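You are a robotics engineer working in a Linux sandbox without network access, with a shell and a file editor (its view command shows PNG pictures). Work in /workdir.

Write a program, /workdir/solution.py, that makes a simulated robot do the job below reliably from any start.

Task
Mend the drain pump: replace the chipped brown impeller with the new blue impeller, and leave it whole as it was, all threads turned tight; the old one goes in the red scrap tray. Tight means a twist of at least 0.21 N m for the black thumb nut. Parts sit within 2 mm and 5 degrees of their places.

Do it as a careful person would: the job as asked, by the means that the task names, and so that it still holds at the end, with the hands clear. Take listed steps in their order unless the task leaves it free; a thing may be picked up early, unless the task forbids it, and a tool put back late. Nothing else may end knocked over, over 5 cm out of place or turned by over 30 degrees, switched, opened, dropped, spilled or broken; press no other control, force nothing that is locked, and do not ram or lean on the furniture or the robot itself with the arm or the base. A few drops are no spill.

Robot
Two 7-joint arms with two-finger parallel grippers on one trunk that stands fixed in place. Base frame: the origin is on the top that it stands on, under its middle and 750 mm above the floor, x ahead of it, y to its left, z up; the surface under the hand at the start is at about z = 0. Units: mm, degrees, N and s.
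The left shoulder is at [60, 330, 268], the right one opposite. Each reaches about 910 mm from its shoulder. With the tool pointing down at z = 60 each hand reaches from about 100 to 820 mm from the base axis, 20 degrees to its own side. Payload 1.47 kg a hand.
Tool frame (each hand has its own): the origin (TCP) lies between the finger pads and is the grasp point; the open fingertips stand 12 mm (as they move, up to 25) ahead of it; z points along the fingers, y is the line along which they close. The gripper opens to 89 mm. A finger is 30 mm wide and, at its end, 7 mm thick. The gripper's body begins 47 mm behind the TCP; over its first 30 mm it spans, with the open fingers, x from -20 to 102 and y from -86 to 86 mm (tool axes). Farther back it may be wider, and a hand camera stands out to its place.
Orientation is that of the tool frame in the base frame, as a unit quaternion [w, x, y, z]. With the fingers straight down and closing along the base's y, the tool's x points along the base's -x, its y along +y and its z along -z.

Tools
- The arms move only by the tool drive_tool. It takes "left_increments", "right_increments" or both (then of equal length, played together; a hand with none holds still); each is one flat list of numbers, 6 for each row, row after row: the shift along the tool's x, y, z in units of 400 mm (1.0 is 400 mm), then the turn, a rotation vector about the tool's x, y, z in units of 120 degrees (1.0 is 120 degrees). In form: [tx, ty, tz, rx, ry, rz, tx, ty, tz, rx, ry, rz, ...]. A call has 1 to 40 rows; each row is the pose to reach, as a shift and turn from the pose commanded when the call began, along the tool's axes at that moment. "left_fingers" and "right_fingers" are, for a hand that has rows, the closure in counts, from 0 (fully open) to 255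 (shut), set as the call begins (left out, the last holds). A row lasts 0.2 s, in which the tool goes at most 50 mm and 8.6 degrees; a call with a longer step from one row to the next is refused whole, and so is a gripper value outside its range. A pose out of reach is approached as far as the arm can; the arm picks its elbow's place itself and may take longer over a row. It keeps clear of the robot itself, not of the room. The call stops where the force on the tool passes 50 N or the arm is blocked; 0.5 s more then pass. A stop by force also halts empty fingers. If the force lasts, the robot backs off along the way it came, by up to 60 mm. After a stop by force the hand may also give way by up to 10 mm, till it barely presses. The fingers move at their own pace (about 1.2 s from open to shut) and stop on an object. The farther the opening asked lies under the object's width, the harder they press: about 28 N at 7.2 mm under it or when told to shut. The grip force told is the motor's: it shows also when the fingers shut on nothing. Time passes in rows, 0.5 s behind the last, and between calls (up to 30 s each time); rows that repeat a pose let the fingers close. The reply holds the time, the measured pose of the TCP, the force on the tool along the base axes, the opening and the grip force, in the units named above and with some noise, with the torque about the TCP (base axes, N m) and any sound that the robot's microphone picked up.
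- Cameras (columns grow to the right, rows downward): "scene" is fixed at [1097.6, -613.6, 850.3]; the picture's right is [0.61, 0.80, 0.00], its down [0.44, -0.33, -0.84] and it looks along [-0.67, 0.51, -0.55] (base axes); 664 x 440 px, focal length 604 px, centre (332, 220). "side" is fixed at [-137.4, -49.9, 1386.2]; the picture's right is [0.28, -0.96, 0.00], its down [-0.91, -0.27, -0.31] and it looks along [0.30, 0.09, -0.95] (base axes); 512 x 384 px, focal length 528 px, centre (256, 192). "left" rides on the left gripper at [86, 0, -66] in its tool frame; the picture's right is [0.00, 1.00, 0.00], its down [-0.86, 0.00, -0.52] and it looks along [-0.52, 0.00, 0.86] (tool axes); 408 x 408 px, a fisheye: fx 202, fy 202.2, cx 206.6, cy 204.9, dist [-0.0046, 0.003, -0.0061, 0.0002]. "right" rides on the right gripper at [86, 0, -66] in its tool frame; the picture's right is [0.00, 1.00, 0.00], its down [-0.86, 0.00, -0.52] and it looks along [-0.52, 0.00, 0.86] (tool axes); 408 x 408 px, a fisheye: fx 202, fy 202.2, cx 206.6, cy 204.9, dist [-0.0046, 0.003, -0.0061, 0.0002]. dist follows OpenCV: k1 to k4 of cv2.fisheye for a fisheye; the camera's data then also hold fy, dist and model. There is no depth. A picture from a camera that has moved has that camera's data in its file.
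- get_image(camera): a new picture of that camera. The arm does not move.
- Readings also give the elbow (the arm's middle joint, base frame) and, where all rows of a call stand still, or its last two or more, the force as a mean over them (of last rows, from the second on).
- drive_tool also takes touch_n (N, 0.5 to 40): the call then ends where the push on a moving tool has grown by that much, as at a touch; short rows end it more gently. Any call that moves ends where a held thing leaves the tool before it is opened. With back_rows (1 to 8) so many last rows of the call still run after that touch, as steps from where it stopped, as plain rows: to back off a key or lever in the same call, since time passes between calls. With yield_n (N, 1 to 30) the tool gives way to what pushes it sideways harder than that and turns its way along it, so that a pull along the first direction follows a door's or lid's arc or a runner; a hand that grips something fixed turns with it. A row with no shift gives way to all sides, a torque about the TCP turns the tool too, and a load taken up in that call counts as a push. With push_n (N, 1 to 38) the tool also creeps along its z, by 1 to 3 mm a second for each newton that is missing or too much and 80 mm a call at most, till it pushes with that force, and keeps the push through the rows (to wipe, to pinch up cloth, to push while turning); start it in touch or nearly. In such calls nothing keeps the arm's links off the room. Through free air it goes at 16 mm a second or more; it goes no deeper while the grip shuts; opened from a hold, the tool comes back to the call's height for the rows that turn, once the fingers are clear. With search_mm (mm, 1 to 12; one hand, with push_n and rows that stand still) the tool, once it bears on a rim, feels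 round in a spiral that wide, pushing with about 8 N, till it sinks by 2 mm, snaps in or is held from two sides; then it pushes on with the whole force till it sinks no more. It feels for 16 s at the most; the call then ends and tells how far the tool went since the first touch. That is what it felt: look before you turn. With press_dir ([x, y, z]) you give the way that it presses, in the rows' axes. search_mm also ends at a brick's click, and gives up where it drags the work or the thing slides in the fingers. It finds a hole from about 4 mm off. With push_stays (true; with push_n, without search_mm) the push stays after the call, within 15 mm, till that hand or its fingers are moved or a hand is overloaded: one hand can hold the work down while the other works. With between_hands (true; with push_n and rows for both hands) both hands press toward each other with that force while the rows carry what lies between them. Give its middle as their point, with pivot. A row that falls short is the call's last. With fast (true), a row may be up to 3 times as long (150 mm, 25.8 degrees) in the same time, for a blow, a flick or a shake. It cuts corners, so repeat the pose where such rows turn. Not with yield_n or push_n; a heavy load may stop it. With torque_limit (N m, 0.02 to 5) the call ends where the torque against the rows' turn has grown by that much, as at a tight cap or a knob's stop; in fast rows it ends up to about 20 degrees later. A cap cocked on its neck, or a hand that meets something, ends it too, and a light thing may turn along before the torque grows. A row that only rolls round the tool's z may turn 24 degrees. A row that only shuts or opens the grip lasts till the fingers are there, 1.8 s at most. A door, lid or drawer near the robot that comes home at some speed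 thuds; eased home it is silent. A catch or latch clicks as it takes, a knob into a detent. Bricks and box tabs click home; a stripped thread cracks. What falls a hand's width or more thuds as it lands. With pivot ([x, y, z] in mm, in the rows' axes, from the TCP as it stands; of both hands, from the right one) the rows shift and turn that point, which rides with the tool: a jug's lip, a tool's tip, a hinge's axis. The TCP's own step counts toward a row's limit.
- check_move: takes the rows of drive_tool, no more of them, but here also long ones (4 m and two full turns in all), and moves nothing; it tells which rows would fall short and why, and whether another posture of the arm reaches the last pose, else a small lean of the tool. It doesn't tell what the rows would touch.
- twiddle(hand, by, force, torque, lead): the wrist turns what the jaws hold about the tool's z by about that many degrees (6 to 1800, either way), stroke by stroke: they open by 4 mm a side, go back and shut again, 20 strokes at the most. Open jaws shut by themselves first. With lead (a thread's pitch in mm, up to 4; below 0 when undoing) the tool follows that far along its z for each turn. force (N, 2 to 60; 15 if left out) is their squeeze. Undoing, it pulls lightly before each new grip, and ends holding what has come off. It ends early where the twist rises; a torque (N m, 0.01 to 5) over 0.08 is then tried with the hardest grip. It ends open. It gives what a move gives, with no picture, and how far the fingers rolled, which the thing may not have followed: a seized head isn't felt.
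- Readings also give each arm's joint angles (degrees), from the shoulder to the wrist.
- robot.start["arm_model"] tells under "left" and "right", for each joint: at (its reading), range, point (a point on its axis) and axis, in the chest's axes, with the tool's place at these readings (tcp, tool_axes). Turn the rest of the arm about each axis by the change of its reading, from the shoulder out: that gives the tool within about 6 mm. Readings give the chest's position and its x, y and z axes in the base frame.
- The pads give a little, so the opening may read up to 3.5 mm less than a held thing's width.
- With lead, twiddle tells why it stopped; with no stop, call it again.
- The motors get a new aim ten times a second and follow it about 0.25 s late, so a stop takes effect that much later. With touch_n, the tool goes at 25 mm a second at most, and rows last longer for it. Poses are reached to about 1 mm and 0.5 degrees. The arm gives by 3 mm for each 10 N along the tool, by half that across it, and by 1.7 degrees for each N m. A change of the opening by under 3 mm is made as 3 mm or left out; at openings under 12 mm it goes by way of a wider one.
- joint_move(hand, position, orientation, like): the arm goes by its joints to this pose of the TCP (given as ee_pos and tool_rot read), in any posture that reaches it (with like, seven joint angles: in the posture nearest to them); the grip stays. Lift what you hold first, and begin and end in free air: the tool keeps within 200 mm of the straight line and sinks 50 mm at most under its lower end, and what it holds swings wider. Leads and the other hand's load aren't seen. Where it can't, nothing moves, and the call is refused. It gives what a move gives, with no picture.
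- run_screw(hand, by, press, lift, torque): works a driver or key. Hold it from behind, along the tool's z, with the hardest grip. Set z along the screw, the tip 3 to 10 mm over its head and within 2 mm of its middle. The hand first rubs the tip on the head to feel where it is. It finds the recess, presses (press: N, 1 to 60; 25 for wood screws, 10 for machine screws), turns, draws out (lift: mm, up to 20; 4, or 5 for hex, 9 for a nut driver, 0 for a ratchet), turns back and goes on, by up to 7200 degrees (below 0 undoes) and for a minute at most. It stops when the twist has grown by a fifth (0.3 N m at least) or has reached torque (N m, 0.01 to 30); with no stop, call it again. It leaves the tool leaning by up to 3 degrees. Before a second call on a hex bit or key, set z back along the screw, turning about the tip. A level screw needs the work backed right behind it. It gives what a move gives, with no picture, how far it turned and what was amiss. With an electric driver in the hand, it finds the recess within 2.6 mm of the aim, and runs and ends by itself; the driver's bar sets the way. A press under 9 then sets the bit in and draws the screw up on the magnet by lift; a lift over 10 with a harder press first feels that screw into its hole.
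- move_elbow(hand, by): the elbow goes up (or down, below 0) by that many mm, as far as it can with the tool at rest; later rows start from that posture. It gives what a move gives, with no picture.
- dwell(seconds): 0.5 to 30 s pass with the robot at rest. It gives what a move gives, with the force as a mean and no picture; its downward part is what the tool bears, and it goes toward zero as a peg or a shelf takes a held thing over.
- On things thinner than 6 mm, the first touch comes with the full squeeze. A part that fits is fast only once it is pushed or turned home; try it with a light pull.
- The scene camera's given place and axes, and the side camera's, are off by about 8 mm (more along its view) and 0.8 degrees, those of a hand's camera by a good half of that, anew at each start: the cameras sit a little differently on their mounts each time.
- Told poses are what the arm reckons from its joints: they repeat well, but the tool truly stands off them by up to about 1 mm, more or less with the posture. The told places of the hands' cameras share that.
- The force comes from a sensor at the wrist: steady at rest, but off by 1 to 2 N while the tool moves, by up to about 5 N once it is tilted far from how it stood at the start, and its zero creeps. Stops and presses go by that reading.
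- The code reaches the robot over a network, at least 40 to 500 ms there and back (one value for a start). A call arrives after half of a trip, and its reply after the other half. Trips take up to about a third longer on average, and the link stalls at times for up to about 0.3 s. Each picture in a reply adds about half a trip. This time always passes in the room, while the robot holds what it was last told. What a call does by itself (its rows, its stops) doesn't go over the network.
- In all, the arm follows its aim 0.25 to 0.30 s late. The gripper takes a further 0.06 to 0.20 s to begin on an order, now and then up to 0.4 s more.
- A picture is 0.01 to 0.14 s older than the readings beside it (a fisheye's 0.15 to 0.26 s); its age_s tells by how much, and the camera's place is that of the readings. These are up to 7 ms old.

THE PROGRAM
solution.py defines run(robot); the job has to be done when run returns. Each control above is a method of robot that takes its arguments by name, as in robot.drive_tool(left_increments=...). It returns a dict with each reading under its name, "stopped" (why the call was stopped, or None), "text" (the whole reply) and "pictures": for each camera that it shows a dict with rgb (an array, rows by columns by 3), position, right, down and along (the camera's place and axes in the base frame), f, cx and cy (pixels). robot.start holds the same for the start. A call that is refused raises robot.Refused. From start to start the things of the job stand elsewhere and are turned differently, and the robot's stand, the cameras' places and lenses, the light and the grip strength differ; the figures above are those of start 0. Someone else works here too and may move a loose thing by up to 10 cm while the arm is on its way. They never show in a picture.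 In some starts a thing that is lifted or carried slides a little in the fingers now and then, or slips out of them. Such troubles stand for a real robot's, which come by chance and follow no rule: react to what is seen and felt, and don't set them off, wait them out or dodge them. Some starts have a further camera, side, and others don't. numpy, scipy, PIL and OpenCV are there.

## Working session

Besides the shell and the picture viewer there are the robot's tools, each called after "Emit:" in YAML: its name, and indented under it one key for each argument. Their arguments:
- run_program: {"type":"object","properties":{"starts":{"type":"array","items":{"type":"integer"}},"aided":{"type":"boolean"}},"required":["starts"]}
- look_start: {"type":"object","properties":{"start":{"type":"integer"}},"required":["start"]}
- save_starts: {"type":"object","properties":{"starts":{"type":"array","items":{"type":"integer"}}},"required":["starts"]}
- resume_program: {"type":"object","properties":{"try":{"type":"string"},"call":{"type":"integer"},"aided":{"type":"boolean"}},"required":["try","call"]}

Start 0 reads:
t: 0.0
left_ee_pos: [386.2, 64.1, 337.0]
left_tool_rot: [0.0, 0.0, 1.0, -0.001]
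left_contact_force: [0.0, 0.0, 0.0]
left_torque: [-0.01, 0.0, 0.0]
left_opening: 88.8
left_finger_force: 0.0
left_joint angles: [36.4, -11.4, 2.4, 111.1, 0.6, 80.1, -141.3]
left_elbow: [54.1, 331.8, 566.0]
right_ee_pos: [447.5, -383.5, 309.9]
right_tool_rot: [0.0, 0.0, 1.0, 0.0]
right_contact_force: [0.1, 0.1, 0.0]
right_torque: [-0.01, 0.01, 0.0]
right_opening: 88.8
right_finger_force: 0.2
right_joint angles: [-60.6, -25.0, 43.3, 120.3, 17.2, 78.9, 156.5]
right_elbow: [47.9, -235.1, 549.9]
chest position: [-0.3, 0.1, 268.2]
chest axes: [[1.0, 0.0, 0.0], [0.0, 1.0, 0.0], [0.0, 0.0, 1.0]]
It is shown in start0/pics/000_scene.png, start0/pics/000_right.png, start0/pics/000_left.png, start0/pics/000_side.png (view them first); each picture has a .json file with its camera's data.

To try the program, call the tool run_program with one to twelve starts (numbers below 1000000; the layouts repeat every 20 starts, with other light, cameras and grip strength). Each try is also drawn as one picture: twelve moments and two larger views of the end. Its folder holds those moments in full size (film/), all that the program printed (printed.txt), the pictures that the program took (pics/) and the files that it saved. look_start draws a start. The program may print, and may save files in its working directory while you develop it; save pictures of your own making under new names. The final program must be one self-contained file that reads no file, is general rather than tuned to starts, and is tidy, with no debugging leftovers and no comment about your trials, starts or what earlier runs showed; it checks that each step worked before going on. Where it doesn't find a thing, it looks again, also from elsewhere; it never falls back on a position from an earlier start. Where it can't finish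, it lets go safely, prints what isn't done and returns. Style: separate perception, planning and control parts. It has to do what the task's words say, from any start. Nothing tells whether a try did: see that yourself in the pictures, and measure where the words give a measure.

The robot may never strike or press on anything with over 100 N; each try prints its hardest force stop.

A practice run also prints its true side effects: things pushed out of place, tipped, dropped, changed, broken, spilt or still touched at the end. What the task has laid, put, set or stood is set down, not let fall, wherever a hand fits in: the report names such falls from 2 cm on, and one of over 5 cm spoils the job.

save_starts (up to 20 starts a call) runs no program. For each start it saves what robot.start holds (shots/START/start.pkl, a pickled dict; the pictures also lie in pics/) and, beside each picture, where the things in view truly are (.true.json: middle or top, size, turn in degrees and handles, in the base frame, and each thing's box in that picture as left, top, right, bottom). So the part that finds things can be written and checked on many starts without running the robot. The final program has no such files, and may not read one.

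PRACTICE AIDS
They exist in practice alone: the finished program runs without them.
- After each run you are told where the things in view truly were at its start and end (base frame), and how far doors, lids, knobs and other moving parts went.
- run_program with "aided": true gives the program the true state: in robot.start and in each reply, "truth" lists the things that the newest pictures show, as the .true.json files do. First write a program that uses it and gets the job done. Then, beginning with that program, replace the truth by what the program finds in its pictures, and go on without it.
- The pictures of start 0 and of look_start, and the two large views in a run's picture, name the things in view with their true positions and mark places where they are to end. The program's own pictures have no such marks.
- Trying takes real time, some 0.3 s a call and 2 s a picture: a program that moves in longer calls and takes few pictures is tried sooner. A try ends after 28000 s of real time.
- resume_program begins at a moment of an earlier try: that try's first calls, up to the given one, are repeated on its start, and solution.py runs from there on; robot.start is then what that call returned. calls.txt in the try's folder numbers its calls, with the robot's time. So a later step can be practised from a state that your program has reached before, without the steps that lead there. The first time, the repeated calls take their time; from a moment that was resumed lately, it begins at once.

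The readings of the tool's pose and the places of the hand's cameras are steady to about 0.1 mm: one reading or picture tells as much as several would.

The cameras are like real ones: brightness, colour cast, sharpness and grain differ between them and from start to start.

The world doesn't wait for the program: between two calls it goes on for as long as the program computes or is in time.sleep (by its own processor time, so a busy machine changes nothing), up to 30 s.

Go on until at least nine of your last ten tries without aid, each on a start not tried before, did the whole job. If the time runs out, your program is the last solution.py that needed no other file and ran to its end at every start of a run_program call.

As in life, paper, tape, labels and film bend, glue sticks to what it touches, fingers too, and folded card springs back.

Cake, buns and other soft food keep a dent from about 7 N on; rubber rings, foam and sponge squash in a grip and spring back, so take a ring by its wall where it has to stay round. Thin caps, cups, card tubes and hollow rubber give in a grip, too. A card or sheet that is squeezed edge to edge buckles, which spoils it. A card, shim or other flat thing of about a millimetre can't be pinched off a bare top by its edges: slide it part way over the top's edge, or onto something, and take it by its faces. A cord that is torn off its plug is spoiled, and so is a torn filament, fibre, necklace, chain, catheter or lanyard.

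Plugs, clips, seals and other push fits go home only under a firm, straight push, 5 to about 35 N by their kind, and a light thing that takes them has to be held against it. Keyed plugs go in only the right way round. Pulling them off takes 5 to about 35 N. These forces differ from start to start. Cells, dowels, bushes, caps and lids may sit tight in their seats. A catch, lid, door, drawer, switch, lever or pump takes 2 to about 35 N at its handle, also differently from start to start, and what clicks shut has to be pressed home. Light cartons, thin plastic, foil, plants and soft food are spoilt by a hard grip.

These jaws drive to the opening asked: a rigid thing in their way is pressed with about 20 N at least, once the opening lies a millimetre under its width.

```bash
cd /workdir; ls -laR . | head -60; nproc; free -g; python3 -V
```

```text
.:
total 16
drwxr-xr-x  4 agent agent 4096 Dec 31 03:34 .
drwxr-xr-x 22 root  root  4096 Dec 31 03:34 ..
drwxr-xr-x  2 agent agent 4096 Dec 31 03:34 pics
drwxr-xr-x  3 agent agent 4096 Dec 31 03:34 start0

./pics:
total 8
drwxr-xr-x 2 agent agent 4096 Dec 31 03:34 .
drwxr-xr-x 4 agent agent 4096 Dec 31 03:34 ..

./start0:
total 12
drwxr-xr-x 3 agent agent 4096 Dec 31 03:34 .
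drwxr-xr-x 4 agent agent 4096 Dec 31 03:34 ..
drwxr-xr-x 2 agent agent 4096 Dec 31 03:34 pics

./start0/pics:
total 1332
drwxr-xr-x 2 agent agent   4096 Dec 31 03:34 .
drwxr-xr-x 3 agent agent   4096 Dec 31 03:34 ..
-rw-r--r-- 1 agent agent    267 Jan  1  1970 000_left.json
-rw-r--r-- 1 agent agent 272151 Jan  1  1970 000_left.png
-rw-r--r-- 1 agent agent    263 Jan  1  1970 000_right.json
-rw-r--r-- 1 agent agent 273662 Jan  1  1970 000_right.png
-rw-r--r-- 1 agent agent    196 Jan  1  1970 000_scene.json
-rw-r--r-- 1 agent agent 453315 Jan  1  1970 000_scene.png
-rw-r--r-- 1 agent agent    196 Jan  1  1970 000_side.json
-rw-r--r-- 1 agent agent 334854 Jan  1  1970 000_side.png
2
               total        used        free      shared  buff/cache   available
Mem:               3           0           3           0           0           3
Swap:              0           0           0
Python 3.13.15
```

View /workdir/start0/pics/000_scene.png

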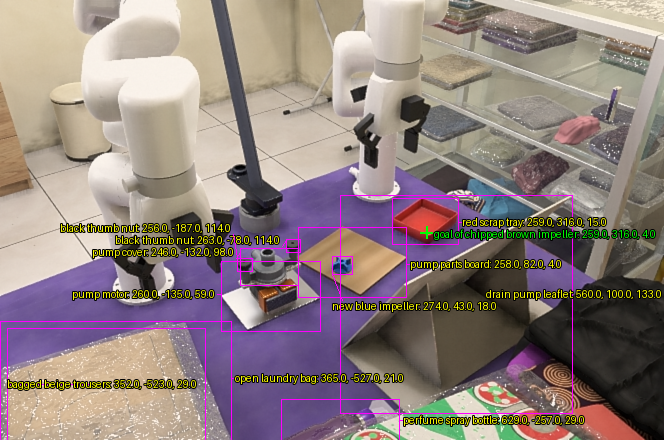

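View /workdir/start0/pics/000_right.png

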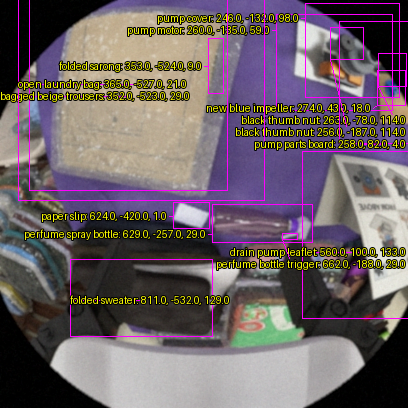

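View /workdir/start0/pics/000_left.png

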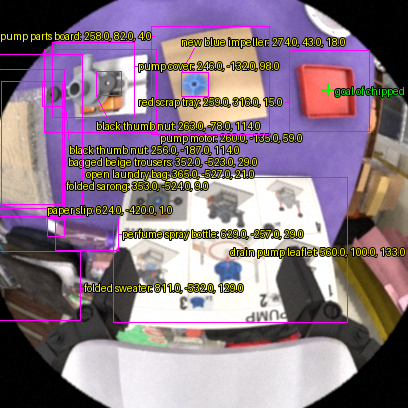

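View /workdir/start0/pics/000_side.png

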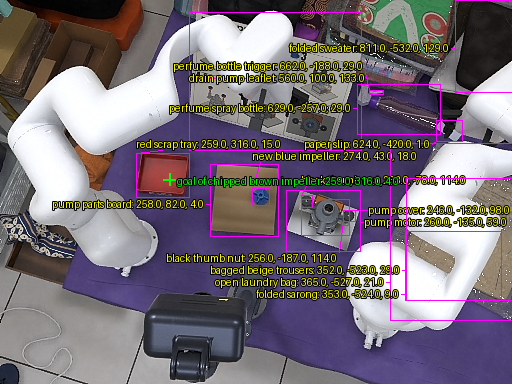

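Emit:
save_starts:
  starts: [0,1,2,3,4,5,6,7,8,9,10,11,12,13,14,15,16,17,18,19]

```text
shots/0: start.pkl, pics/000_scene.true.json, pics/000_right.true.json, pics/000_left.true.json, pics/000_side.true.json
shots/1: start.pkl, pics/000_scene.true.json, pics/000_right.true.json, pics/000_left.true.json, pics/000_side.true.json
shots/2: start.pkl, pics/000_scene.true.json, pics/000_right.true.json, pics/000_left.true.json, pics/000_side.true.json
shots/3: start.pkl, pics/000_scene.true.json, pics/000_right.true.json, pics/000_left.true.json, pics/000_side.true.json
shots/4: start.pkl, pics/000_scene.true.json, pics/000_right.true.json, pics/000_left.true.json, pics/000_side.true.json
shots/5: start.pkl, pics/000_scene.true.json, pics/000_right.true.json, pics/000_left.true.json, pics/000_side.true.json
shots/6: start.pkl, pics/000_scene.true.json, pics/000_right.true.json, pics/000_left.true.json, pics/000_side.true.json
shots/7: start.pkl, pics/000_scene.true.json, pics/000_right.true.json, pics/000_left.true.json, pics/000_side.true.json
shots/8: start.pkl, pics/000_scene.true.json, pics/000_right.true.json, pics/000_left.true.json, pics/000_side.true.json
shots/9: start.pkl, pics/000_scene.true.json, pics/000_right.true.json, pics/000_left.true.json, pics/000_side.true.json
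shots/10: start.pkl, pics/000_scene.true.json, pics/000_right.true.json, pics/000_left.true.json, pics/000_side.true.json
shots/11: start.pkl, pics/000_scene.true.json, pics/000_right.true.json, pics/000_left.true.json, pics/000_side.true.json
shots/12: start.pkl, pics/000_scene.true.json, pics/000_right.true.json, pics/000_left.true.json, pics/000_side.true.json
shots/13: start.pkl, pics/000_scene.true.json, pics/000_right.true.json, pics/000_left.true.json, pics/000_side.true.json
shots/14: start.pkl, pics/000_scene.true.json, pics/000_right.true.json, pics/000_left.true.json, pics/000_side.true.json
shots/15: start.pkl, pics/000_scene.true.json, pics/000_right.true.json, pics/000_left.true.json, pics/000_side.true.json
shots/16: start.pkl, pics/000_scene.true.json, pics/000_right.true.json, pics/000_left.true.json, pics/000_side.true.json
shots/17: start.pkl, pics/000_scene.true.json, pics/000_right.true.json, pics/000_left.true.json, pics/000_side.true.json
shots/18: start.pkl, pics/000_scene.true.json, pics/000_right.true.json, pics/000_left.true.json, pics/000_side.true.json
shots/19: start.pkl, pics/000_scene.true.json, pics/000_right.true.json, pics/000_left.true.json, pics/000_side.true.json
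```

```bash
cd /workdir; cat start0/pics/*.json; pip list 2>/dev/null | head -50
```

```text
{"position": [299.4, 64.0, 404.1], "right": [0.0008, 1.0, -0.0024], "down": [0.8555, 0.0005, 0.5179], "along": [0.5179, -0.0024, -0.8555], "f": 202.0, "cx": 206.6, "cy": 204.9, "fy": 202.2, "dist": [-0.0046, 0.003, -0.0061, 0.0002], "model": "fisheye", "age_s": 0.19}{"position": [361.6, -384.0, 376.1], "right": [0.0008, 1.0, 0.0], "down": [0.856, -0.0006, 0.517], "along": [0.517, -0.0004, -0.856], "f": 202.0, "cx": 206.6, "cy": 204.9, "fy": 202.2, "dist": [-0.0046, 0.003, -0.0061, 0.0002], "model": "fisheye", "age_s": 0.168}{"position": [1097.6, -613.6, 850.3], "right": [0.6056, 0.7958, 0.0], "down": [0.4366, -0.3323, -0.8361], "along": [-0.6653, 0.5063, -0.5486], "f": 604.4, "cx": 332.0, "cy": 220.0, "age_s": 0.114}{"position": [-137.4, -49.9, 1386.2], "right": [0.2825, -0.9593, 0.0], "down": [-0.9124, -0.2687, -0.3086], "along": [0.296, 0.0872, -0.9512], "f": 527.5, "cx": 256.0, "cy": 192.0, "age_s": 0.076}
```

```bash
cd /workdir; ls -R shots/0 shots/1; cat shots/0/pics/000_scene.true.json; echo; python3 -c "
import pickle
d=pickle.load(open('shots/0/start.pkl','rb'))
for k,v in d.items():
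    if k=='pictures':
        for c,p in v.items(): print(c,{a:(b.shape if hasattr(b,'shape') else b) for a,b in p.items()})
    else: print(k,':',v)
import cv2,scipy,numpy; print(cv2.__version__,scipy.__version__,numpy.__version__)
"
```

```text
shots/0:
pics
start.pkl

shots/0/pics:
000_left.json
000_left.png
000_left.true.json
000_right.json
000_right.png
000_right.true.json
000_scene.json
000_scene.png
000_scene.true.json
000_side.json
000_side.png
000_side.true.json

shots/1:
pics
start.pkl

shots/1/pics:
000_left.json
000_left.png
000_left.true.json
000_right.json
000_right.png
000_right.true.json
000_scene.json
000_scene.png
000_scene.true.json
000_side.json
000_side.png
000_side.true.json
{"time_s": 0.0, "things": [{"name": "pump motor", "centre": [260.0, -135.0, 59.0], "size": [170.0, 120.0, 118.0], "yaw": -94.0, "tilt": 0, "foot_top_z": [0.0, 118.0], "box": [221, 261, 320, 331]}, {"name": "new blue impeller", "centre": [274.0, 43.0, 18.0], "size": [46.0, 46.0, 19.0], "yaw": 172.0, "tilt": 0, "foot_top_z": [8.0, 27.0], "box": [332, 256, 352, 274]}, {"name": "pump cover", "centre": [246.0, -132.0, 98.0], "size": [128.0, 93.0, 52.0], "yaw": -94.0, "tilt": 0, "foot_top_z": [72.0, 124.0], "box": [240, 248, 298, 285]}, {"name": "black thumb nut", "centre": [263.0, -78.0, 114.0], "size": [28.0, 28.0, 17.0], "yaw": -94.0, "tilt": 0, "foot_top_z": [106.0, 123.0], "box": [286, 239, 300, 252]}, {"name": "black thumb nut", "centre": [256.0, -187.0, 114.0], "size": [28.0, 28.0, 17.0], "yaw": -94.0, "tilt": 0, "foot_top_z": [106.0, 123.0], "box": [237, 258, 252, 271]}, {"name": "scrap", "top": [259.0, 316.0, 4.0], "size": [124.0, 104.0], "yaw": -79.0}, {"name": "drain pump leaflet", "centre": [560.0, 100.0, 133.0], "size": [420.0, 193.0, 265.0], "yaw": -90.0, "tilt": 0, "foot_top_z":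 [0.0, 265.0], "box": [340, 195, 572, 413]}, {"name": "bagged beige trousers", "centre": [352.0, -523.0, 29.0], "size": [278.0, 303.0, 22.0], "yaw": -103.0, "tilt": 0, "foot_top_z": [18.0, 40.0], "box": [7, 328, 205, 440]}, {"name": "open laundry bag", "centre": [365.0, -527.0, 21.0], "corners": [[559.0, -386.0, 18.0], [215.0, -309.0, 2.0], [137.0, -660.0, 2.0], [481.0, -737.0, 17.0]], "top_z": 48.0, "box": [0, 321, 231, 440]}, {"name": "folded sarong", "centre": [353.0, -524.0, 9.0], "size": [281.0, 301.0, 18.0], "yaw": -103.0, "tilt": 0, "foot_top_z": [0.0, 18.0]}, {"name": "perfume spray bottle", "centre": [629.0, -257.0, 29.0], "size": [68.0, 58.0, 232.0], "yaw": 173.0, "tilt": 90, "foot_top_z": [0.0, 58.0], "box": [281, 399, 399, 440]}, {"name": "pump parts board", "centre": [258.0, 82.0, 4.0], "size": [170.0, 190.0, 8.0], "yaw": -78.0, "tilt": 0, "foot_top_z": [0.0, 8.0], "box": [298, 227, 406, 297]}, {"name": "paper slip", "centre": [624.0, -420.0, 1.0], "corners": [[660.0, -398.0, 0.0], [616.0, -378.0, 0.0], [588.0, -443.0, 0.0], [632.0, -462.0, 0.0]], "top_z": 1.0, "own_corners": [[616.0, -378.0, 0.0], [588.0, -443.0, 0.0], [632.0, -462.0, 0.0], [660.0, -398.0, 0.0]], "lies_open": 1.0}, {"name": "perfume bottle trigger", "centre": [662.0, -188.0, 29.0], "moves": "turns", "axis": [0.0, 0.0, -1.0], "pivot": [658.0, -166.0, 29.0], "now": -0.0, "shut_open": [0.0, 16.0]}, {"name": "folded sweater", "centre": [811.0, -532.0, 129.0], "size": [325.0, 277.0, 30.0], "yaw": -97.0, "tilt": 0, "foot_top_z": [114.0, 144.0]}, {"name": "red scrap tray", "centre": [259.0, 316.0, 15.0], "size": [130.0, 110.0, 30.0], "yaw": -79.0, "tilt": 0, "foot_top_z": [0.0, 30.0], "box": [392, 198, 458, 244]}]}
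stopped : None
text : t: 0.0
left_ee_pos: [386.2, 64.1, 337.0]
left_tool_rot: [0.0, 0.0, 1.0, -0.001]
left_contact_force: [0.0, 0.0, 0.0]
left_torque: [-0.01, 0.0, 0.0]
left_opening: 88.8
left_finger_force: 0.0
left_joint angles: [36.4, -11.4, 2.4, 111.1, 0.6, 80.1, -141.3]
left_elbow: [54.1, 331.8, 566.0]
right_ee_pos: [447.5, -383.5, 309.9]
right_tool_rot: [0.0, 0.0, 1.0, 0.0]
right_contact_force: [0.1, 0.1, 0.0]
right_torque: [-0.01, 0.01, 0.0]
right_opening: 88.8
right_finger_force: 0.2
right_joint angles: [-60.6, -25.0, 43.3, 120.3, 17.2, 78.9, 156.5]
right_elbow: [47.9, -235.1, 549.9]
chest position: [-0.3, 0.1, 268.2]
chest axes: [[1.0, 0.0, 0.0], [0.0, 1.0, 0.0], [0.0, 0.0, 1.0]]
t : 0.0
left_ee_pos : [386.2, 64.1, 337.0]
left_tool_rot : [0.0, 0.0, 1.0, -0.001]
left_contact_force : [0.0, 0.0, 0.0]
left_torque : [-0.01, 0.0, 0.0]
left_opening : 88.8
left_finger_force : 0.0
left_joint angles : [36.4, -11.4, 2.4, 111.1, 0.6, 80.1, -141.3]
left_elbow : [54.1, 331.8, 566.0]
right_ee_pos : [447.5, -383.5, 309.9]
right_tool_rot : [0.0, 0.0, 1.0, 0.0]
right_contact_force : [0.1, 0.1, 0.0]
right_torque : [-0.01, 0.01, 0.0]
right_opening : 88.8
right_finger_force : 0.2
right_joint angles : [-60.6, -25.0, 43.3, 120.3, 17.2, 78.9, 156.5]
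right_elbow : [47.9, -235.1, 549.9]
chest position : [-0.3, 0.1, 268.2]
chest axes : [[1.0, 0.0, 0.0], [0.0, 1.0, 0.0], [0.0, 0.0, 1.0]]
scene {'position': (3,), 'right': (3,), 'down': (3,), 'along': (3,), 'f': 604.4, 'cx': 332.0, 'cy': 220.0, 'age_s': 0.114, 'rgb': (440, 664, 3)}
right {'position': (3,), 'right': (3,), 'down': (3,), 'along': (3,), 'f': 202.0, 'cx': 206.6, 'cy': 204.9, 'fy': 202.2, 'dist': (4,), 'model': 'fisheye', 'age_s': 0.168, 'rgb': (408, 408, 3)}
left {'position': (3,), 'right': (3,), 'down': (3,), 'along': (3,), 'f': 202.0, 'cx': 206.6, 'cy': 204.9, 'fy': 202.2, 'dist': (4,), 'model': 'fisheye', 'age_s': 0.19, 'rgb': (408, 408, 3)}
side {'position': (3,), 'right': (3,), 'down': (3,), 'along': (3,), 'f': 527.5, 'cx': 256.0, 'cy': 192.0, 'age_s': 0.076, 'rgb': (384, 512, 3)}
arm_model : {'left': {'at': [36.42, -11.37, 2.44, 111.13, 0.55, 80.11, -141.28], 'range': [[-175.0, 175.0], [-116.0, 118.0], [-175.0, 175.0], [-3.0, 181.0], [-175.0, 175.0], [-95.0, 178.0], [-175.0, 175.0]], 'point': [[60.0, 330.0, 0.0], [60.0, 330.0, 0.0], [13.5, 364.3, 287.3], [53.6, 332.0, 297.6], [326.7, 112.1, 315.9], [326.7, 112.1, 315.9], [386.1, 64.3, 219.0]], 'axis': [[0.0, 0.0, -1.0], [0.5937, 0.8047, 0.0], [0.1587, -0.1171, -0.9804], [0.6268, 0.7792, 0.0084], [-0.7688, 0.6166, 0.1697], [0.6255, 0.7802, -0.0011], [-0.0009, 0.0022, 1.0]], 'slides': [False, False, False, False, False, False, False], 'tcp': [386.2, 64.0, 69.2], 'tool_axes': [[-1.0, 0.0, -0.0009], [0.0, 1.0, -0.0022], [0.0009, -0.0022, -1.0]]}, 'right': {'at': [-60.58, -25.0, 43.3, 120.31, 17.2, 78.95, 156.52], 'range': [[-175.0, 175.0], [-116.0, 118.0], [-175.0, 175.0], [-3.0, 181.0], [-175.0, 175.0], [-95.0, 178.0], [-175.0, 175.0]], 'point': [[60.0, -330.0, 0.0], [60.0, -330.0, 0.0], [-0.8, -222.1, 265.6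], [47.5, -234.6, 281.7], [378.0, -353.2, 288.7], [378.0, -353.2, 288.7], [447.7, -383.4, 191.7]], 'axis': [[0.0, 0.0, 1.0], [0.8711, 0.4912, 0.0], [-0.2076, 0.3682, 0.9063], [0.3287, 0.8989, -0.2899], [0.9002, -0.391, -0.1918], [0.3985, 0.9172, 0.0003], [0.0, 0.0003, -1.0]], 'slides': [False, False, False, False, False, False, False], 'tcp': [447.7, -383.4, 41.9], 'tool_axes': [[-1.0, 0.0001, 0.0], [0.0001, 1.0, 0.0003], [0.0, 0.0003, -1.0]]}}
4.12.0 1.16.1 2.3.5
```

```bash
cd /workdir; cat > tab.py <<'E'
import json,glob,pickle
for s in range(20):
    T={}
    for f in glob.glob(f'shots/{s}/pics/*.true.json'):
        for t in json.load(open(f))['things']:
            T[(t['name'],tuple(t.get('centre',t.get('top',[0]))))]=t
    d=pickle.load(open(f'shots/{s}/start.pkl','rb'))
    print('==',s,list(d['pictures']),d['left_ee_pos'],d['right_ee_pos'],d['chest position'], d['arm_model']['left']['point'][0])
    oth=[]
    for k,t in sorted(T.items()):
        if any(w in k[0] for w in['pump','impeller','nut','scrap tray']):
            print('   ',k[0],t.get('centre'),t.get('size'),t.get('yaw'),t.get('foot_top_z'))
        else: oth.append((k[0],t.get('centre',[0,0,0])[:2],t.get('foot_top_z',[0,0])[1]))
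    print('    ',oth)
E
python3 tab.py
```

```text
== 0 ['scene', 'right', 'left', 'side'] [386.2, 64.1, 337.0] [447.5, -383.5, 309.9] [-0.3, 0.1, 268.2] [60.0, 330.0, 0.0]
    black thumb nut [256.0, -187.0, 114.0] [28.0, 28.0, 17.0] -94.0 [106.0, 123.0]
    black thumb nut [263.0, -78.0, 114.0] [28.0, 28.0, 17.0] -94.0 [106.0, 123.0]
    drain pump leaflet [560.0, 100.0, 133.0] [420.0, 193.0, 265.0] -90.0 [0.0, 265.0]
    new blue impeller [274.0, 43.0, 18.0] [46.0, 46.0, 19.0] 172.0 [8.0, 27.0]
    pump cover [246.0, -132.0, 98.0] [128.0, 93.0, 52.0] -94.0 [72.0, 124.0]
    pump motor [260.0, -135.0, 59.0] [170.0, 120.0, 118.0] -94.0 [0.0, 118.0]
    pump parts board [258.0, 82.0, 4.0] [170.0, 190.0, 8.0] -78.0 [0.0, 8.0]
    red scrap tray [259.0, 316.0, 15.0] [130.0, 110.0, 30.0] -79.0 [0.0, 30.0]
     [('bagged beige trousers', [352.0, -523.0], 40.0), ('folded sarong', [353.0, -524.0], 18.0), ('folded sweater', [811.0, -532.0], 144.0), ('open laundry bag', [365.0, -527.0], 0), ('paper slip', [624.0, -420.0], 0), ('perfume bottle trigger', [662.0, -188.0], 0), ('perfume spray bottle', [629.0, -257.0], 58.0), ('scrap', [0, 0], 0)]
== 1 ['scene', 'right', 'left', 'side'] [462.3, 16.4, 300.6] [339.8, -411.9, 339.3] [0.2, -0.1, 268.1] [60.0, 330.0, 0.0]
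    black thumb nut [170.0, -168.0, 114.0] [28.0, 28.0, 17.0] -35.0 [106.0, 123.0]
    black thumb nut [260.0, -230.0, 114.0] [28.0, 28.0, 17.0] -35.0 [106.0, 123.0]
    drain pump leaflet [550.0, 90.0, 133.0] [420.0, 193.0, 265.0] -90.0 [0.0, 265.0]
    new blue impeller [242.0, 74.0, 18.0] [46.0, 46.0, 19.0] 22.0 [8.0, 27.0]
    pump cover [208.0, -210.0, 98.0] [128.0, 93.0, 52.0] -35.0 [72.0, 124.0]
    pump motor [218.0, -201.0, 59.0] [170.0, 120.0, 118.0] -35.0 [0.0, 118.0]
    pump parts board [299.0, 49.0, 4.0] [170.0, 190.0, 8.0] -80.0 [0.0, 8.0]
    red scrap tray [267.0, 269.0, 15.0] [130.0, 110.0, 30.0] -86.0 [0.0, 30.0]
     [('bagged beige trousers', [352.0, -573.0], 40.0), ('folded sarong', [353.0, -574.0], 18.0), ('open laundry bag', [365.0, -577.0], 0), ('paper slip', [624.0, -470.0], 0), ('perfume bottle trigger', [662.0, -238.0], 0), ('perfume spray bottle', [629.0, -307.0], 58.0), ('scrap', [0, 0], 0)]
== 2 ['scene', 'right', 'left', 'side'] [378.0, 104.2, 293.7] [339.4, -195.2, 379.7] [0.1, -0.0, 268.1] [60.0, 330.0, 0.0]
    black thumb nut [247.0, -97.0, 114.0] [28.0, 28.0, 17.0] -45.0 [106.0, 123.0]
    black thumb nut [325.0, -175.0, 114.0] [28.0, 28.0, 17.0] -45.0 [106.0, 123.0]
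    chipped brown impeller [288.0, -138.0, 82.0] [46.0, 46.0, 19.0] -45.0 [72.0, 91.0]
    drain pump leaflet [546.0, 103.0, 133.0] [420.0, 193.0, 265.0] -87.0 [0.0, 265.0]
    new blue impeller [334.0, 47.0, 18.0] [46.0, 46.0, 19.0] -136.0 [8.0, 27.0]
    pump cover [276.0, -146.0, 98.0] [128.0, 93.0, 52.0] -45.0 [72.0, 124.0]
    pump motor [288.0, -138.0, 59.0] [170.0, 120.0, 118.0] -45.0 [0.0, 118.0]
    pump parts board [302.0, 93.0, 4.0] [170.0, 190.0, 8.0] -100.0 [0.0, 8.0]
    red scrap tray [256.0, 318.0, 15.0] [130.0, 110.0, 30.0] -88.0 [0.0, 30.0]
     [('scrap', [0, 0], 0)]
== 3 ['scene', 'right', 'left', 'side'] [319.0, -30.4, 387.4] [422.5, -492.9, 282.1] [0.1, -0.1, 268.0] [60.0, 330.0, 0.0]
    black thumb nut [286.0, -260.0, 114.0] [28.0, 28.0, 17.0] -144.0 [106.0, 123.0]
    black thumb nut [375.0, -196.0, 114.0] [28.0, 28.0, 17.0] -144.0 [106.0, 123.0]
    drain pump leaflet [564.0, 76.0, 133.0] [420.0, 193.0, 265.0] -90.0 [0.0, 265.0]
    new blue impeller [250.0, 26.0, 18.0] [46.0, 46.0, 19.0] 130.0 [8.0, 27.0]
    pump cover [323.0, -217.0, 98.0] [128.0, 93.0, 52.0] -144.0 [72.0, 124.0]
    pump motor [328.0, -230.0, 59.0] [170.0, 120.0, 118.0] -144.0 [0.0, 118.0]
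    pump parts board [246.0, 22.0, 4.0] [170.0, 190.0, 8.0] -82.0 [0.0, 8.0]
     [('bagged beige trousers', [352.0, -573.0], 40.0), ('folded sarong', [353.0, -574.0], 18.0), ('folded shirt', [820.0, -558.0], 114.0), ('folded sweater', [811.0, -583.0], 144.0), ('open laundry bag', [365.0, -577.0], 0), ('paper slip', [624.0, -470.0], 0), ('perfume bottle trigger', [662.0, -238.0], 0), ('perfume spray bottle', [629.0, -307.0], 58.0), ('scrap', [0, 0], 0)]
== 4 ['scene', 'right', 'left', 'side'] [461.9, -28.7, 325.5] [353.5, -535.0, 341.4] [0.0, 0.0, 268.0] [60.0, 330.0, 0.0]
    black thumb nut [218.0, -315.0, 114.0] [28.0, 28.0, 17.0] -98.0 [106.0, 123.0]
    black thumb nut [232.0, -206.0, 114.0] [28.0, 28.0, 17.0] -98.0 [106.0, 123.0]
    chipped brown impeller [225.0, -263.0, 82.0] [46.0, 46.0, 19.0] -98.0 [72.0, 91.0]
    drain pump leaflet [552.0, 69.0, 133.0] [420.0, 193.0, 265.0] -94.0 [0.0, 265.0]
    new blue impeller [189.0, -5.0, 18.0] [46.0, 46.0, 19.0] 91.0 [8.0, 27.0]
    pump cover [212.0, -258.0, 98.0] [128.0, 93.0, 52.0] -98.0 [72.0, 124.0]
    pump motor [225.0, -263.0, 59.0] [170.0, 120.0, 118.0] -98.0 [0.0, 118.0]
    pump parts board [279.0, 26.0, 4.0] [170.0, 190.0, 8.0] -98.0 [0.0, 8.0]
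    red scrap tray [261.0, 214.0, 15.0] [130.0, 110.0, 30.0] -85.0 [0.0, 30.0]
     [('bagged beige trousers', [352.0, -573.0], 40.0), ('folded sarong', [353.0, -574.0], 18.0), ('open laundry bag', [365.0, -577.0], 0), ('paper slip', [624.0, -470.0], 0), ('perfume bottle trigger', [662.0, -238.0], 0), ('scrap', [0, 0], 0)]
== 5 ['scene', 'right', 'left', 'side'] [386.0, 69.8, 368.5] [372.1, -274.1, 367.8] [0.2, 0.0, 267.8] [60.0, 330.0, 0.0]
    black thumb nut [194.0, -131.0, 114.0] [28.0, 28.0, 17.0] -26.0 [106.0, 123.0]
    black thumb nut [293.0, -179.0, 114.0] [28.0, 28.0, 17.0] -26.0 [106.0, 123.0]
    chipped brown impeller [246.0, -156.0, 82.0] [46.0, 46.0, 19.0] -26.0 [72.0, 91.0]
    drain pump leaflet [597.0, 123.0, 133.0] [420.0, 193.0, 265.0] -94.0 [0.0, 265.0]
    new blue impeller [292.0, 130.0, 18.0] [46.0, 46.0, 19.0] -112.0 [8.0, 27.0]
    pump cover [238.0, -167.0, 98.0] [128.0, 93.0, 52.0] -26.0 [72.0, 124.0]
    pump motor [246.0, -156.0, 59.0] [170.0, 120.0, 118.0] -26.0 [0.0, 118.0]
    pump parts board [348.0, 104.0, 4.0] [170.0, 190.0, 8.0] -85.0 [0.0, 8.0]
    red scrap tray [317.0, 304.0, 15.0] [130.0, 110.0, 30.0] -107.0 [0.0, 30.0]
     [('bagged beige trousers', [402.0, -523.0], 40.0), ('folded sarong', [403.0, -524.0], 18.0), ('open laundry bag', [415.0, -527.0], 0), ('scrap', [0, 0], 0)]
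== 6 ['scene', 'right', 'left', 'side'] [317.4, -37.0, 376.1] [373.2, -521.1, 324.8] [0.0, -0.1, 267.9] [60.0, 330.0, 0.0]
    black thumb nut [206.0, -193.0, 114.0] [28.0, 28.0, 17.0] -73.0 [106.0, 123.0]
    black thumb nut [238.0, -298.0, 114.0] [28.0, 28.0, 17.0] -73.0 [106.0, 123.0]
    chipped brown impeller [223.0, -248.0, 82.0] [46.0, 46.0, 19.0] -73.0 [72.0, 91.0]
    drain pump leaflet [541.0, 107.0, 133.0] [420.0, 193.0, 265.0] -93.0 [0.0, 265.0]
    new blue impeller [325.0, -33.0, 18.0] [46.0, 46.0, 19.0] 151.0 [8.0, 27.0]
    pump cover [209.0, -249.0, 98.0] [128.0, 93.0, 52.0] -73.0 [72.0, 124.0]
    pump motor [223.0, -248.0, 59.0] [170.0, 120.0, 118.0] -73.0 [0.0, 118.0]
    pump parts board [301.0, 29.0, 4.0] [170.0, 190.0, 8.0] -100.0 [0.0, 8.0]
     [('bagged beige trousers', [352.0, -573.0], 40.0), ('folded sarong', [353.0, -574.0], 18.0), ('open laundry bag', [365.0, -577.0], 0), ('paper slip', [624.0, -470.0], 0), ('perfume spray bottle', [629.0, -307.0], 58.0), ('scrap', [0, 0], 0)]
== 7 ['scene', 'right', 'left', 'side'] [463.0, 12.5, 364.7] [425.7, -478.9, 277.2] [-0.1, -0.0, 268.1] [60.0, 330.0, 0.0]
    black thumb nut [178.0, -107.0, 114.0] [28.0, 28.0, 17.0] -89.0 [106.0, 123.0]
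    black thumb nut [180.0, -217.0, 114.0] [28.0, 28.0, 17.0] -89.0 [106.0, 123.0]
    chipped brown impeller [179.0, -165.0, 82.0] [46.0, 46.0, 19.0] -89.0 [72.0, 91.0]
    drain pump leaflet [490.0, 93.0, 133.0] [420.0, 193.0, 265.0] -88.0 [0.0, 265.0]
    new blue impeller [200.0, 4.0, 18.0] [46.0, 46.0, 19.0] 159.0 [8.0, 27.0]
    pump cover [166.0, -163.0, 98.0] [128.0, 93.0, 52.0] -89.0 [72.0, 124.0]
    pump motor [179.0, -165.0, 59.0] [170.0, 120.0, 118.0] -89.0 [0.0, 118.0]
     [('bagged beige trousers', [302.0, -573.0], 40.0), ('folded sarong', [303.0, -574.0], 18.0), ('folded shirt', [770.0, -558.0], 114.0), ('folded sweater', [761.0, -582.0], 144.0), ('open laundry bag', [315.0, -577.0], 0), ('paper slip', [574.0, -470.0], 0), ('perfume bottle trigger', [612.0, -238.0], 0), ('perfume spray bottle', [579.0, -307.0], 58.0), ('scrap', [0, 0], 0)]
== 8 ['scene', 'right', 'left', 'side'] [461.5, 30.3, 317.9] [373.7, -449.1, 387.2] [0.1, -0.1, 267.9] [60.0, 330.0, 0.0]
    black thumb nut [121.0, -184.0, 114.0] [28.0, 28.0, 17.0] -141.0 [106.0, 123.0]
    black thumb nut [207.0, -115.0, 114.0] [28.0, 28.0, 17.0] -141.0 [106.0, 123.0]
    chipped brown impeller [162.0, -151.0, 82.0] [46.0, 46.0, 19.0] -141.0 [72.0, 91.0]
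    drain pump leaflet [504.0, 97.0, 133.0] [420.0, 193.0, 265.0] -88.0 [0.0, 265.0]
    new blue impeller [213.0, 33.0, 18.0] [46.0, 46.0, 19.0] 53.0 [8.0, 27.0]
    pump cover [155.0, -139.0, 98.0] [128.0, 93.0, 52.0] -141.0 [72.0, 124.0]
    pump motor [162.0, -151.0, 59.0] [170.0, 120.0, 118.0] -141.0 [0.0, 118.0]
    pump parts board [235.0, 107.0, 4.0] [170.0, 190.0, 8.0] -87.0 [0.0, 8.0]
     [('bagged beige trousers', [302.0, -523.0], 40.0), ('folded sarong', [303.0, -524.0], 18.0), ('folded t-shirt', [813.0, 172.0], 106.0), ('open laundry bag', [315.0, -527.0], 0), ('paper slip', [574.0, -420.0], 0), ('perfume bottle trigger', [612.0, -188.0], 0), ('perfume spray bottle', [579.0, -257.0], 58.0), ('scrap', [0, 0], 0)]
== 9 ['scene', 'right', 'left', 'side'] [390.1, 35.7, 319.9] [416.8, -344.1, 307.8] [-0.1, 0.0, 268.0] [60.0, 330.0, 0.0]
    black thumb nut [310.0, -225.0, 114.0] [28.0, 28.0, 17.0] -121.0 [106.0, 123.0]
    black thumb nut [367.0, -130.0, 114.0] [28.0, 28.0, 17.0] -121.0 [106.0, 123.0]
    drain pump leaflet [609.0, 92.0, 133.0] [420.0, 193.0, 265.0] -88.0 [0.0, 265.0]
    new blue impeller [293.0, 85.0, 18.0] [46.0, 46.0, 19.0] -156.0 [8.0, 27.0]
    pump cover [327.0, -171.0, 98.0] [128.0, 93.0, 52.0] -121.0 [72.0, 124.0]
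    pump motor [337.0, -180.0, 59.0] [170.0, 120.0, 118.0] -121.0 [0.0, 118.0]
    pump parts board [335.0, 83.0, 4.0] [170.0, 190.0, 8.0] -87.0 [0.0, 8.0]
    red scrap tray [298.0, 274.0, 15.0] [130.0, 110.0, 30.0] -79.0 [0.0, 30.0]
     [('bagged beige trousers', [402.0, -523.0], 40.0), ('folded sarong', [403.0, -524.0], 18.0), ('open laundry bag', [415.0, -527.0], 0), ('paper slip', [674.0, -420.0], 0), ('perfume spray bottle', [679.0, -257.0], 58.0), ('scrap', [0, 0], 0)]
== 10 ['scene', 'right', 'left', 'side'] [390.4, -40.8, 333.6] [401.8, -415.4, 327.7] [-0.0, -0.1, 268.0] [60.0, 330.0, 0.0]
    black thumb nut [323.0, -290.0, 114.0] [28.0, 28.0, 17.0] -103.0 [106.0, 123.0]
    black thumb nut [347.0, -182.0, 114.0] [28.0, 28.0, 17.0] -103.0 [106.0, 123.0]
    drain pump leaflet [544.0, 58.0, 133.0] [420.0, 193.0, 265.0] -84.0 [0.0, 265.0]
    new blue impeller [258.0, 16.0, 18.0] [46.0, 46.0, 19.0] -13.0 [8.0, 27.0]
    pump cover [322.0, -233.0, 98.0] [128.0, 93.0, 52.0] -103.0 [72.0, 124.0]
    pump motor [334.0, -239.0, 59.0] [170.0, 120.0, 118.0] -103.0 [0.0, 118.0]
    pump parts board [261.0, 49.0, 4.0] [170.0, 190.0, 8.0] -86.0 [0.0, 8.0]
     [('bagged beige trousers', [352.0, -573.0], 40.0), ('folded sarong', [353.0, -574.0], 18.0), ('open laundry bag', [365.0, -577.0], 0), ('paper slip', [624.0, -470.0], 0), ('perfume bottle trigger', [662.0, -238.0], 0), ('perfume spray bottle', [629.0, -307.0], 58.0), ('scrap', [0, 0], 0)]
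== 11 ['scene', 'right', 'left', 'side'] [462.0, 26.7, 387.8] [343.1, -310.3, 385.1] [-0.2, -0.0, 267.8] [60.0, 330.0, 0.0]
    black thumb nut [259.0, -251.0, 114.0] [28.0, 28.0, 17.0] -110.0 [106.0, 123.0]
    black thumb nut [296.0, -148.0, 114.0] [28.0, 28.0, 17.0] -110.0 [106.0, 123.0]
    chipped brown impeller [276.0, -202.0, 82.0] [46.0, 46.0, 19.0] -110.0 [72.0, 91.0]
    drain pump leaflet [590.0, 98.0, 133.0] [420.0, 193.0, 265.0] -90.0 [0.0, 265.0]
    new blue impeller [247.0, 9.0, 18.0] [46.0, 46.0, 19.0] 132.0 [8.0, 27.0]
    pump cover [265.0, -195.0, 98.0] [128.0, 93.0, 52.0] -110.0 [72.0, 124.0]
    pump motor [276.0, -202.0, 59.0] [170.0, 120.0, 118.0] -110.0 [0.0, 118.0]
    pump parts board [342.0, 87.0, 4.0] [170.0, 190.0, 8.0] -91.0 [0.0, 8.0]
     [('bagged beige trousers', [402.0, -523.0], 40.0), ('folded sarong', [403.0, -524.0], 18.0), ('open laundry bag', [415.0, -527.0], 0), ('scrap', [0, 0], 0)]
== 12 ['scene', 'right', 'left', 'side'] [463.2, 3.3, 298.1] [417.9, -485.9, 311.0] [-0.1, 0.0, 267.9] [60.0, 330.0, 0.0]
    black thumb nut [269.0, -136.0, 114.0] [28.0, 28.0, 17.0] -75.0 [106.0, 123.0]
    black thumb nut [296.0, -243.0, 114.0] [28.0, 28.0, 17.0] -75.0 [106.0, 123.0]
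    drain pump leaflet [543.0, 64.0, 133.0] [420.0, 193.0, 265.0] -93.0 [0.0, 265.0]
    new blue impeller [203.0, -29.0, 18.0] [46.0, 46.0, 19.0] -66.0 [8.0, 27.0]
    pump cover [269.0, -193.0, 98.0] [128.0, 93.0, 52.0] -76.0 [72.0, 124.0]
    pump motor [283.0, -192.0, 59.0] [170.0, 120.0, 118.0] -76.0 [0.0, 118.0]
    pump parts board [293.0, 30.0, 4.0] [170.0, 190.0, 8.0] -101.0 [0.0, 8.0]
    red scrap tray [245.0, 230.0, 15.0] [130.0, 110.0, 30.0] -98.0 [0.0, 30.0]
     [('bagged beige trousers', [352.0, -573.0], 40.0), ('folded sarong', [353.0, -574.0], 18.0), ('folded sweater', [811.0, -582.0], 144.0), ('open laundry bag', [365.0, -577.0], 0), ('paper slip', [624.0, -470.0], 0), ('perfume bottle trigger', [662.0, -238.0], 0), ('perfume spray bottle', [629.0, -307.0], 58.0), ('scrap', [0, 0], 0)]
== 13 ['scene', 'right', 'left', 'side'] [462.3, 32.5, 258.1] [344.6, -308.8, 377.7] [-0.1, 0.0, 268.0] [60.0, 330.0, 0.0]
    black thumb nut [197.0, -180.0, 114.0] [28.0, 28.0, 17.0] -142.0 [106.0, 123.0]
    black thumb nut [283.0, -112.0, 114.0] [28.0, 28.0, 17.0] -142.0 [106.0, 123.0]
    chipped brown impeller [238.0, -147.0, 82.0] [46.0, 46.0, 19.0] -142.0 [72.0, 91.0]
    drain pump leaflet [553.0, 115.0, 133.0] [420.0, 193.0, 265.0] -93.0 [0.0, 265.0]
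    new blue impeller [237.0, 77.0, 18.0] [46.0, 46.0, 19.0] 108.0 [8.0, 27.0]
    pump cover [232.0, -135.0, 98.0] [128.0, 93.0, 52.0] -142.0 [72.0, 124.0]
    pump motor [238.0, -147.0, 59.0] [170.0, 120.0, 118.0] -142.0 [0.0, 118.0]
    pump parts board [288.0, 87.0, 4.0] [170.0, 190.0, 8.0] -78.0 [0.0, 8.0]
    red scrap tray [259.0, 293.0, 15.0] [130.0, 110.0, 30.0] -90.0 [0.0, 30.0]
     [('bagged beige trousers', [352.0, -523.0], 40.0), ('folded sarong', [353.0, -524.0], 18.0), ('open laundry bag', [365.0, -527.0], 0), ('perfume bottle trigger', [662.0, -188.0], 0), ('perfume spray bottle', [629.0, -257.0], 58.0), ('scrap', [0, 0], 0)]
== 14 ['scene', 'right', 'left', 'side'] [384.6, 73.8, 341.9] [357.2, -295.0, 318.0] [-0.1, -0.0, 267.9] [60.0, 330.0, 0.0]
    black thumb nut [345.0, -123.0, 114.0] [28.0, 28.0, 17.0] -80.0 [106.0, 123.0]
    black thumb nut [364.0, -231.0, 114.0] [28.0, 28.0, 17.0] -80.0 [106.0, 123.0]
    drain pump leaflet [562.0, 71.0, 133.0] [420.0, 193.0, 265.0] -91.0 [0.0, 265.0]
    new blue impeller [227.0, 37.0, 18.0] [46.0, 46.0, 19.0] -62.0 [8.0, 27.0]
    pump cover [341.0, -179.0, 98.0] [128.0, 93.0, 52.0] -80.0 [72.0, 124.0]
    pump motor [355.0, -180.0, 59.0] [170.0, 120.0, 118.0] -80.0 [0.0, 118.0]
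    pump parts board [299.0, 32.0, 4.0] [170.0, 190.0, 8.0] -93.0 [0.0, 8.0]
    red scrap tray [266.0, 230.0, 15.0] [130.0, 110.0, 30.0] -71.0 [0.0, 30.0]
     [('bagged beige trousers', [352.0, -573.0], 40.0), ('folded sarong', [353.0, -574.0], 18.0), ('open laundry bag', [365.0, -577.0], 0), ('perfume spray bottle', [629.0, -307.0], 58.0), ('scrap', [0, 0], 0)]
== 15 ['scene', 'right', 'left', 'side'] [317.2, 44.3, 369.2] [371.8, -274.7, 339.5] [0.1, -0.0, 268.1] [60.0, 330.0, 0.0]
    black thumb nut [211.0, -173.0, 114.0] [28.0, 28.0, 17.0] -138.0 [106.0, 123.0]
    black thumb nut [293.0, -100.0, 114.0] [28.0, 28.0, 17.0] -138.0 [106.0, 123.0]
    chipped brown impeller [250.0, -139.0, 82.0] [46.0, 46.0, 19.0] -138.0 [72.0, 91.0]
    drain pump leaflet [598.0, 114.0, 133.0] [420.0, 193.0, 265.0] -93.0 [0.0, 265.0]
    new blue impeller [325.0, 23.0, 18.0] [46.0, 46.0, 19.0] 108.0 [8.0, 27.0]
    pump cover [243.0, -127.0, 98.0] [128.0, 93.0, 52.0] -138.0 [72.0, 124.0]
    pump motor [250.0, -139.0, 59.0] [170.0, 120.0, 118.0] -138.0 [0.0, 118.0]
    pump parts board [347.0, 78.0, 4.0] [170.0, 190.0, 8.0] -93.0 [0.0, 8.0]
     [('bagged beige trousers', [402.0, -523.0], 40.0), ('folded sarong', [403.0, -524.0], 18.0), ('open laundry bag', [415.0, -527.0], 0), ('perfume spray bottle', [679.0, -257.0], 58.0), ('scrap', [0, 0], 0)]
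== 16 ['scene', 'right', 'left', 'side'] [390.0, -35.0, 296.6] [380.8, -440.6, 384.9] [-0.0, -0.0, 268.1] [60.0, 330.0, 0.0]
    black thumb nut [187.0, -185.0, 114.0] [28.0, 28.0, 17.0] -59.0 [106.0, 123.0]
    black thumb nut [244.0, -280.0, 114.0] [28.0, 28.0, 17.0] -59.0 [106.0, 123.0]
    drain pump leaflet [544.0, 116.0, 133.0] [420.0, 193.0, 265.0] -94.0 [0.0, 265.0]
    new blue impeller [227.0, 67.0, 18.0] [46.0, 46.0, 19.0] -167.0 [8.0, 27.0]
    pump cover [204.0, -239.0, 98.0] [128.0, 93.0, 52.0] -59.0 [72.0, 124.0]
    pump motor [217.0, -235.0, 59.0] [170.0, 120.0, 118.0] -59.0 [0.0, 118.0]
    pump parts board [290.0, 40.0, 4.0] [170.0, 190.0, 8.0] -90.0 [0.0, 8.0]
    red scrap tray [260.0, 252.0, 15.0] [130.0, 110.0, 30.0] -110.0 [0.0, 30.0]
     [('bagged beige trousers', [352.0, -573.0], 40.0), ('folded sarong', [353.0, -574.0], 18.0), ('open laundry bag', [365.0, -577.0], 0), ('perfume bottle trigger', [662.0, -238.0], 0), ('perfume spray bottle', [629.0, -307.0], 58.0), ('scrap', [0, 0], 0)]
== 17 ['scene', 'right', 'left', 'side'] [381.6, 89.1, 335.2] [274.2, -668.3, 278.8] [0.0, 0.0, 268.1] [60.0, 330.0, 0.0]
    black thumb nut [316.0, -117.0, 114.0] [28.0, 28.0, 17.0] -56.0 [106.0, 123.0]
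    black thumb nut [378.0, -208.0, 114.0] [28.0, 28.0, 17.0] -56.0 [106.0, 123.0]
    chipped brown impeller [349.0, -165.0, 82.0] [46.0, 46.0, 19.0] -56.0 [72.0, 91.0]
    drain pump leaflet [560.0, 50.0, 133.0] [420.0, 193.0, 265.0] -90.0 [0.0, 265.0]
    new blue impeller [208.0, 70.0, 16.0] [46.0, 46.0, 19.0] 162.0 [-2.0, 34.0]
    pump cover [336.0, -170.0, 98.0] [128.0, 93.0, 52.0] -56.0 [72.0, 124.0]
    pump motor [349.0, -165.0, 59.0] [170.0, 120.0, 118.0] -56.0 [0.0, 118.0]
    pump parts board [307.0, 47.0, 4.0] [170.0, 190.0, 8.0] -91.0 [0.0, 8.0]
    red scrap tray [257.0, 232.0, 15.0] [130.0, 110.0, 30.0] -90.0 [0.0, 30.0]
     [('bagged beige trousers', [352.0, -573.0], 40.0), ('folded sarong', [353.0, -574.0], 18.0), ('open laundry bag', [365.0, -577.0], 0), ('scrap', [0, 0], 0)]
== 18 ['scene', 'right', 'left', 'side'] [382.2, 85.2, 294.1] [414.8, -206.0, 309.0] [-0.1, -0.2, 267.9] [60.0, 330.0, 0.0]
    black thumb nut [293.0, -76.0, 114.0] [28.0, 28.0, 17.0] -67.0 [106.0, 123.0]
    black thumb nut [336.0, -177.0, 114.0] [28.0, 28.0, 17.0] -67.0 [106.0, 123.0]
    chipped brown impeller [316.0, -129.0, 82.0] [46.0, 46.0, 19.0] -67.0 [72.0, 91.0]
    drain pump leaflet [552.0, 114.0, 133.0] [420.0, 193.0, 265.0] -93.0 [0.0, 265.0]
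    new blue impeller [239.0, 109.0, 18.0] [46.0, 46.0, 19.0] 90.0 [8.0, 27.0]
    pump cover [302.0, -131.0, 98.0] [128.0, 93.0, 52.0] -67.0 [72.0, 124.0]
    pump motor [316.0, -129.0, 59.0] [170.0, 120.0, 118.0] -67.0 [0.0, 118.0]
    pump parts board [267.0, 90.0, 4.0] [170.0, 190.0, 8.0] -90.0 [0.0, 8.0]
    red scrap tray [247.0, 271.0, 15.0] [130.0, 110.0, 30.0] -81.0 [0.0, 30.0]
     [('bagged beige trousers', [352.0, -523.0], 40.0), ('folded sarong', [353.0, -524.0], 18.0), ('open laundry bag', [365.0, -527.0], 0), ('paper slip', [624.0, -420.0], 0), ('perfume bottle trigger', [662.0, -188.0], 0), ('perfume spray bottle', [629.0, -257.0], 58.0), ('scrap', [0, 0], 0)]
== 19 ['scene', 'right', 'left', 'side'] [390.5, -31.5, 293.7] [394.5, -399.5, 327.5] [-0.2, -0.0, 268.0] [60.0, 330.0, 0.0]
    black thumb nut [257.0, -269.0, 114.0] [28.0, 28.0, 17.0] -102.0 [106.0, 123.0]
    black thumb nut [280.0, -162.0, 114.0] [28.0, 28.0, 17.0] -102.0 [106.0, 123.0]
    drain pump leaflet [548.0, 88.0, 133.0] [420.0, 193.0, 265.0] -87.0 [0.0, 265.0]
    new blue impeller [250.0, 58.0, 18.0] [46.0, 46.0, 19.0] 52.0 [8.0, 27.0]
    pump cover [255.0, -213.0, 98.0] [128.0, 93.0, 52.0] -102.0 [72.0, 124.0]
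    pump motor [268.0, -219.0, 59.0] [170.0, 120.0, 118.0] -102.0 [0.0, 118.0]
    pump parts board [265.0, 56.0, 4.0] [170.0, 190.0, 8.0] -84.0 [0.0, 8.0]
    red scrap tray [262.0, 251.0, 15.0] [130.0, 110.0, 30.0] -87.0 [0.0, 30.0]
     [('bagged beige trousers', [352.0, -573.0], 40.0), ('folded sarong', [353.0, -574.0], 18.0), ('open laundry bag', [365.0, -577.0], 0), ('paper slip', [624.0, -470.0], 0), ('perfume bottle trigger', [662.0, -238.0], 0), ('perfume spray bottle', [629.0, -307.0], 58.0), ('scrap', [0, 0], 0)]
```

```bash
cd /workdir; mkdir -p v; python3 -c "
from PIL import Image
for k in range(2):
    im=Image.new('RGB',(664*3,440*4))
    for i in range(10):
        s=k*10+i
        im.paste(Image.open(f'shots/{s}/pics/000_scene.png'),((i%3)*664,(i//3)*440))
    im.save(f'v/scenes{k}.png')
"
```

```text
(no output)
```

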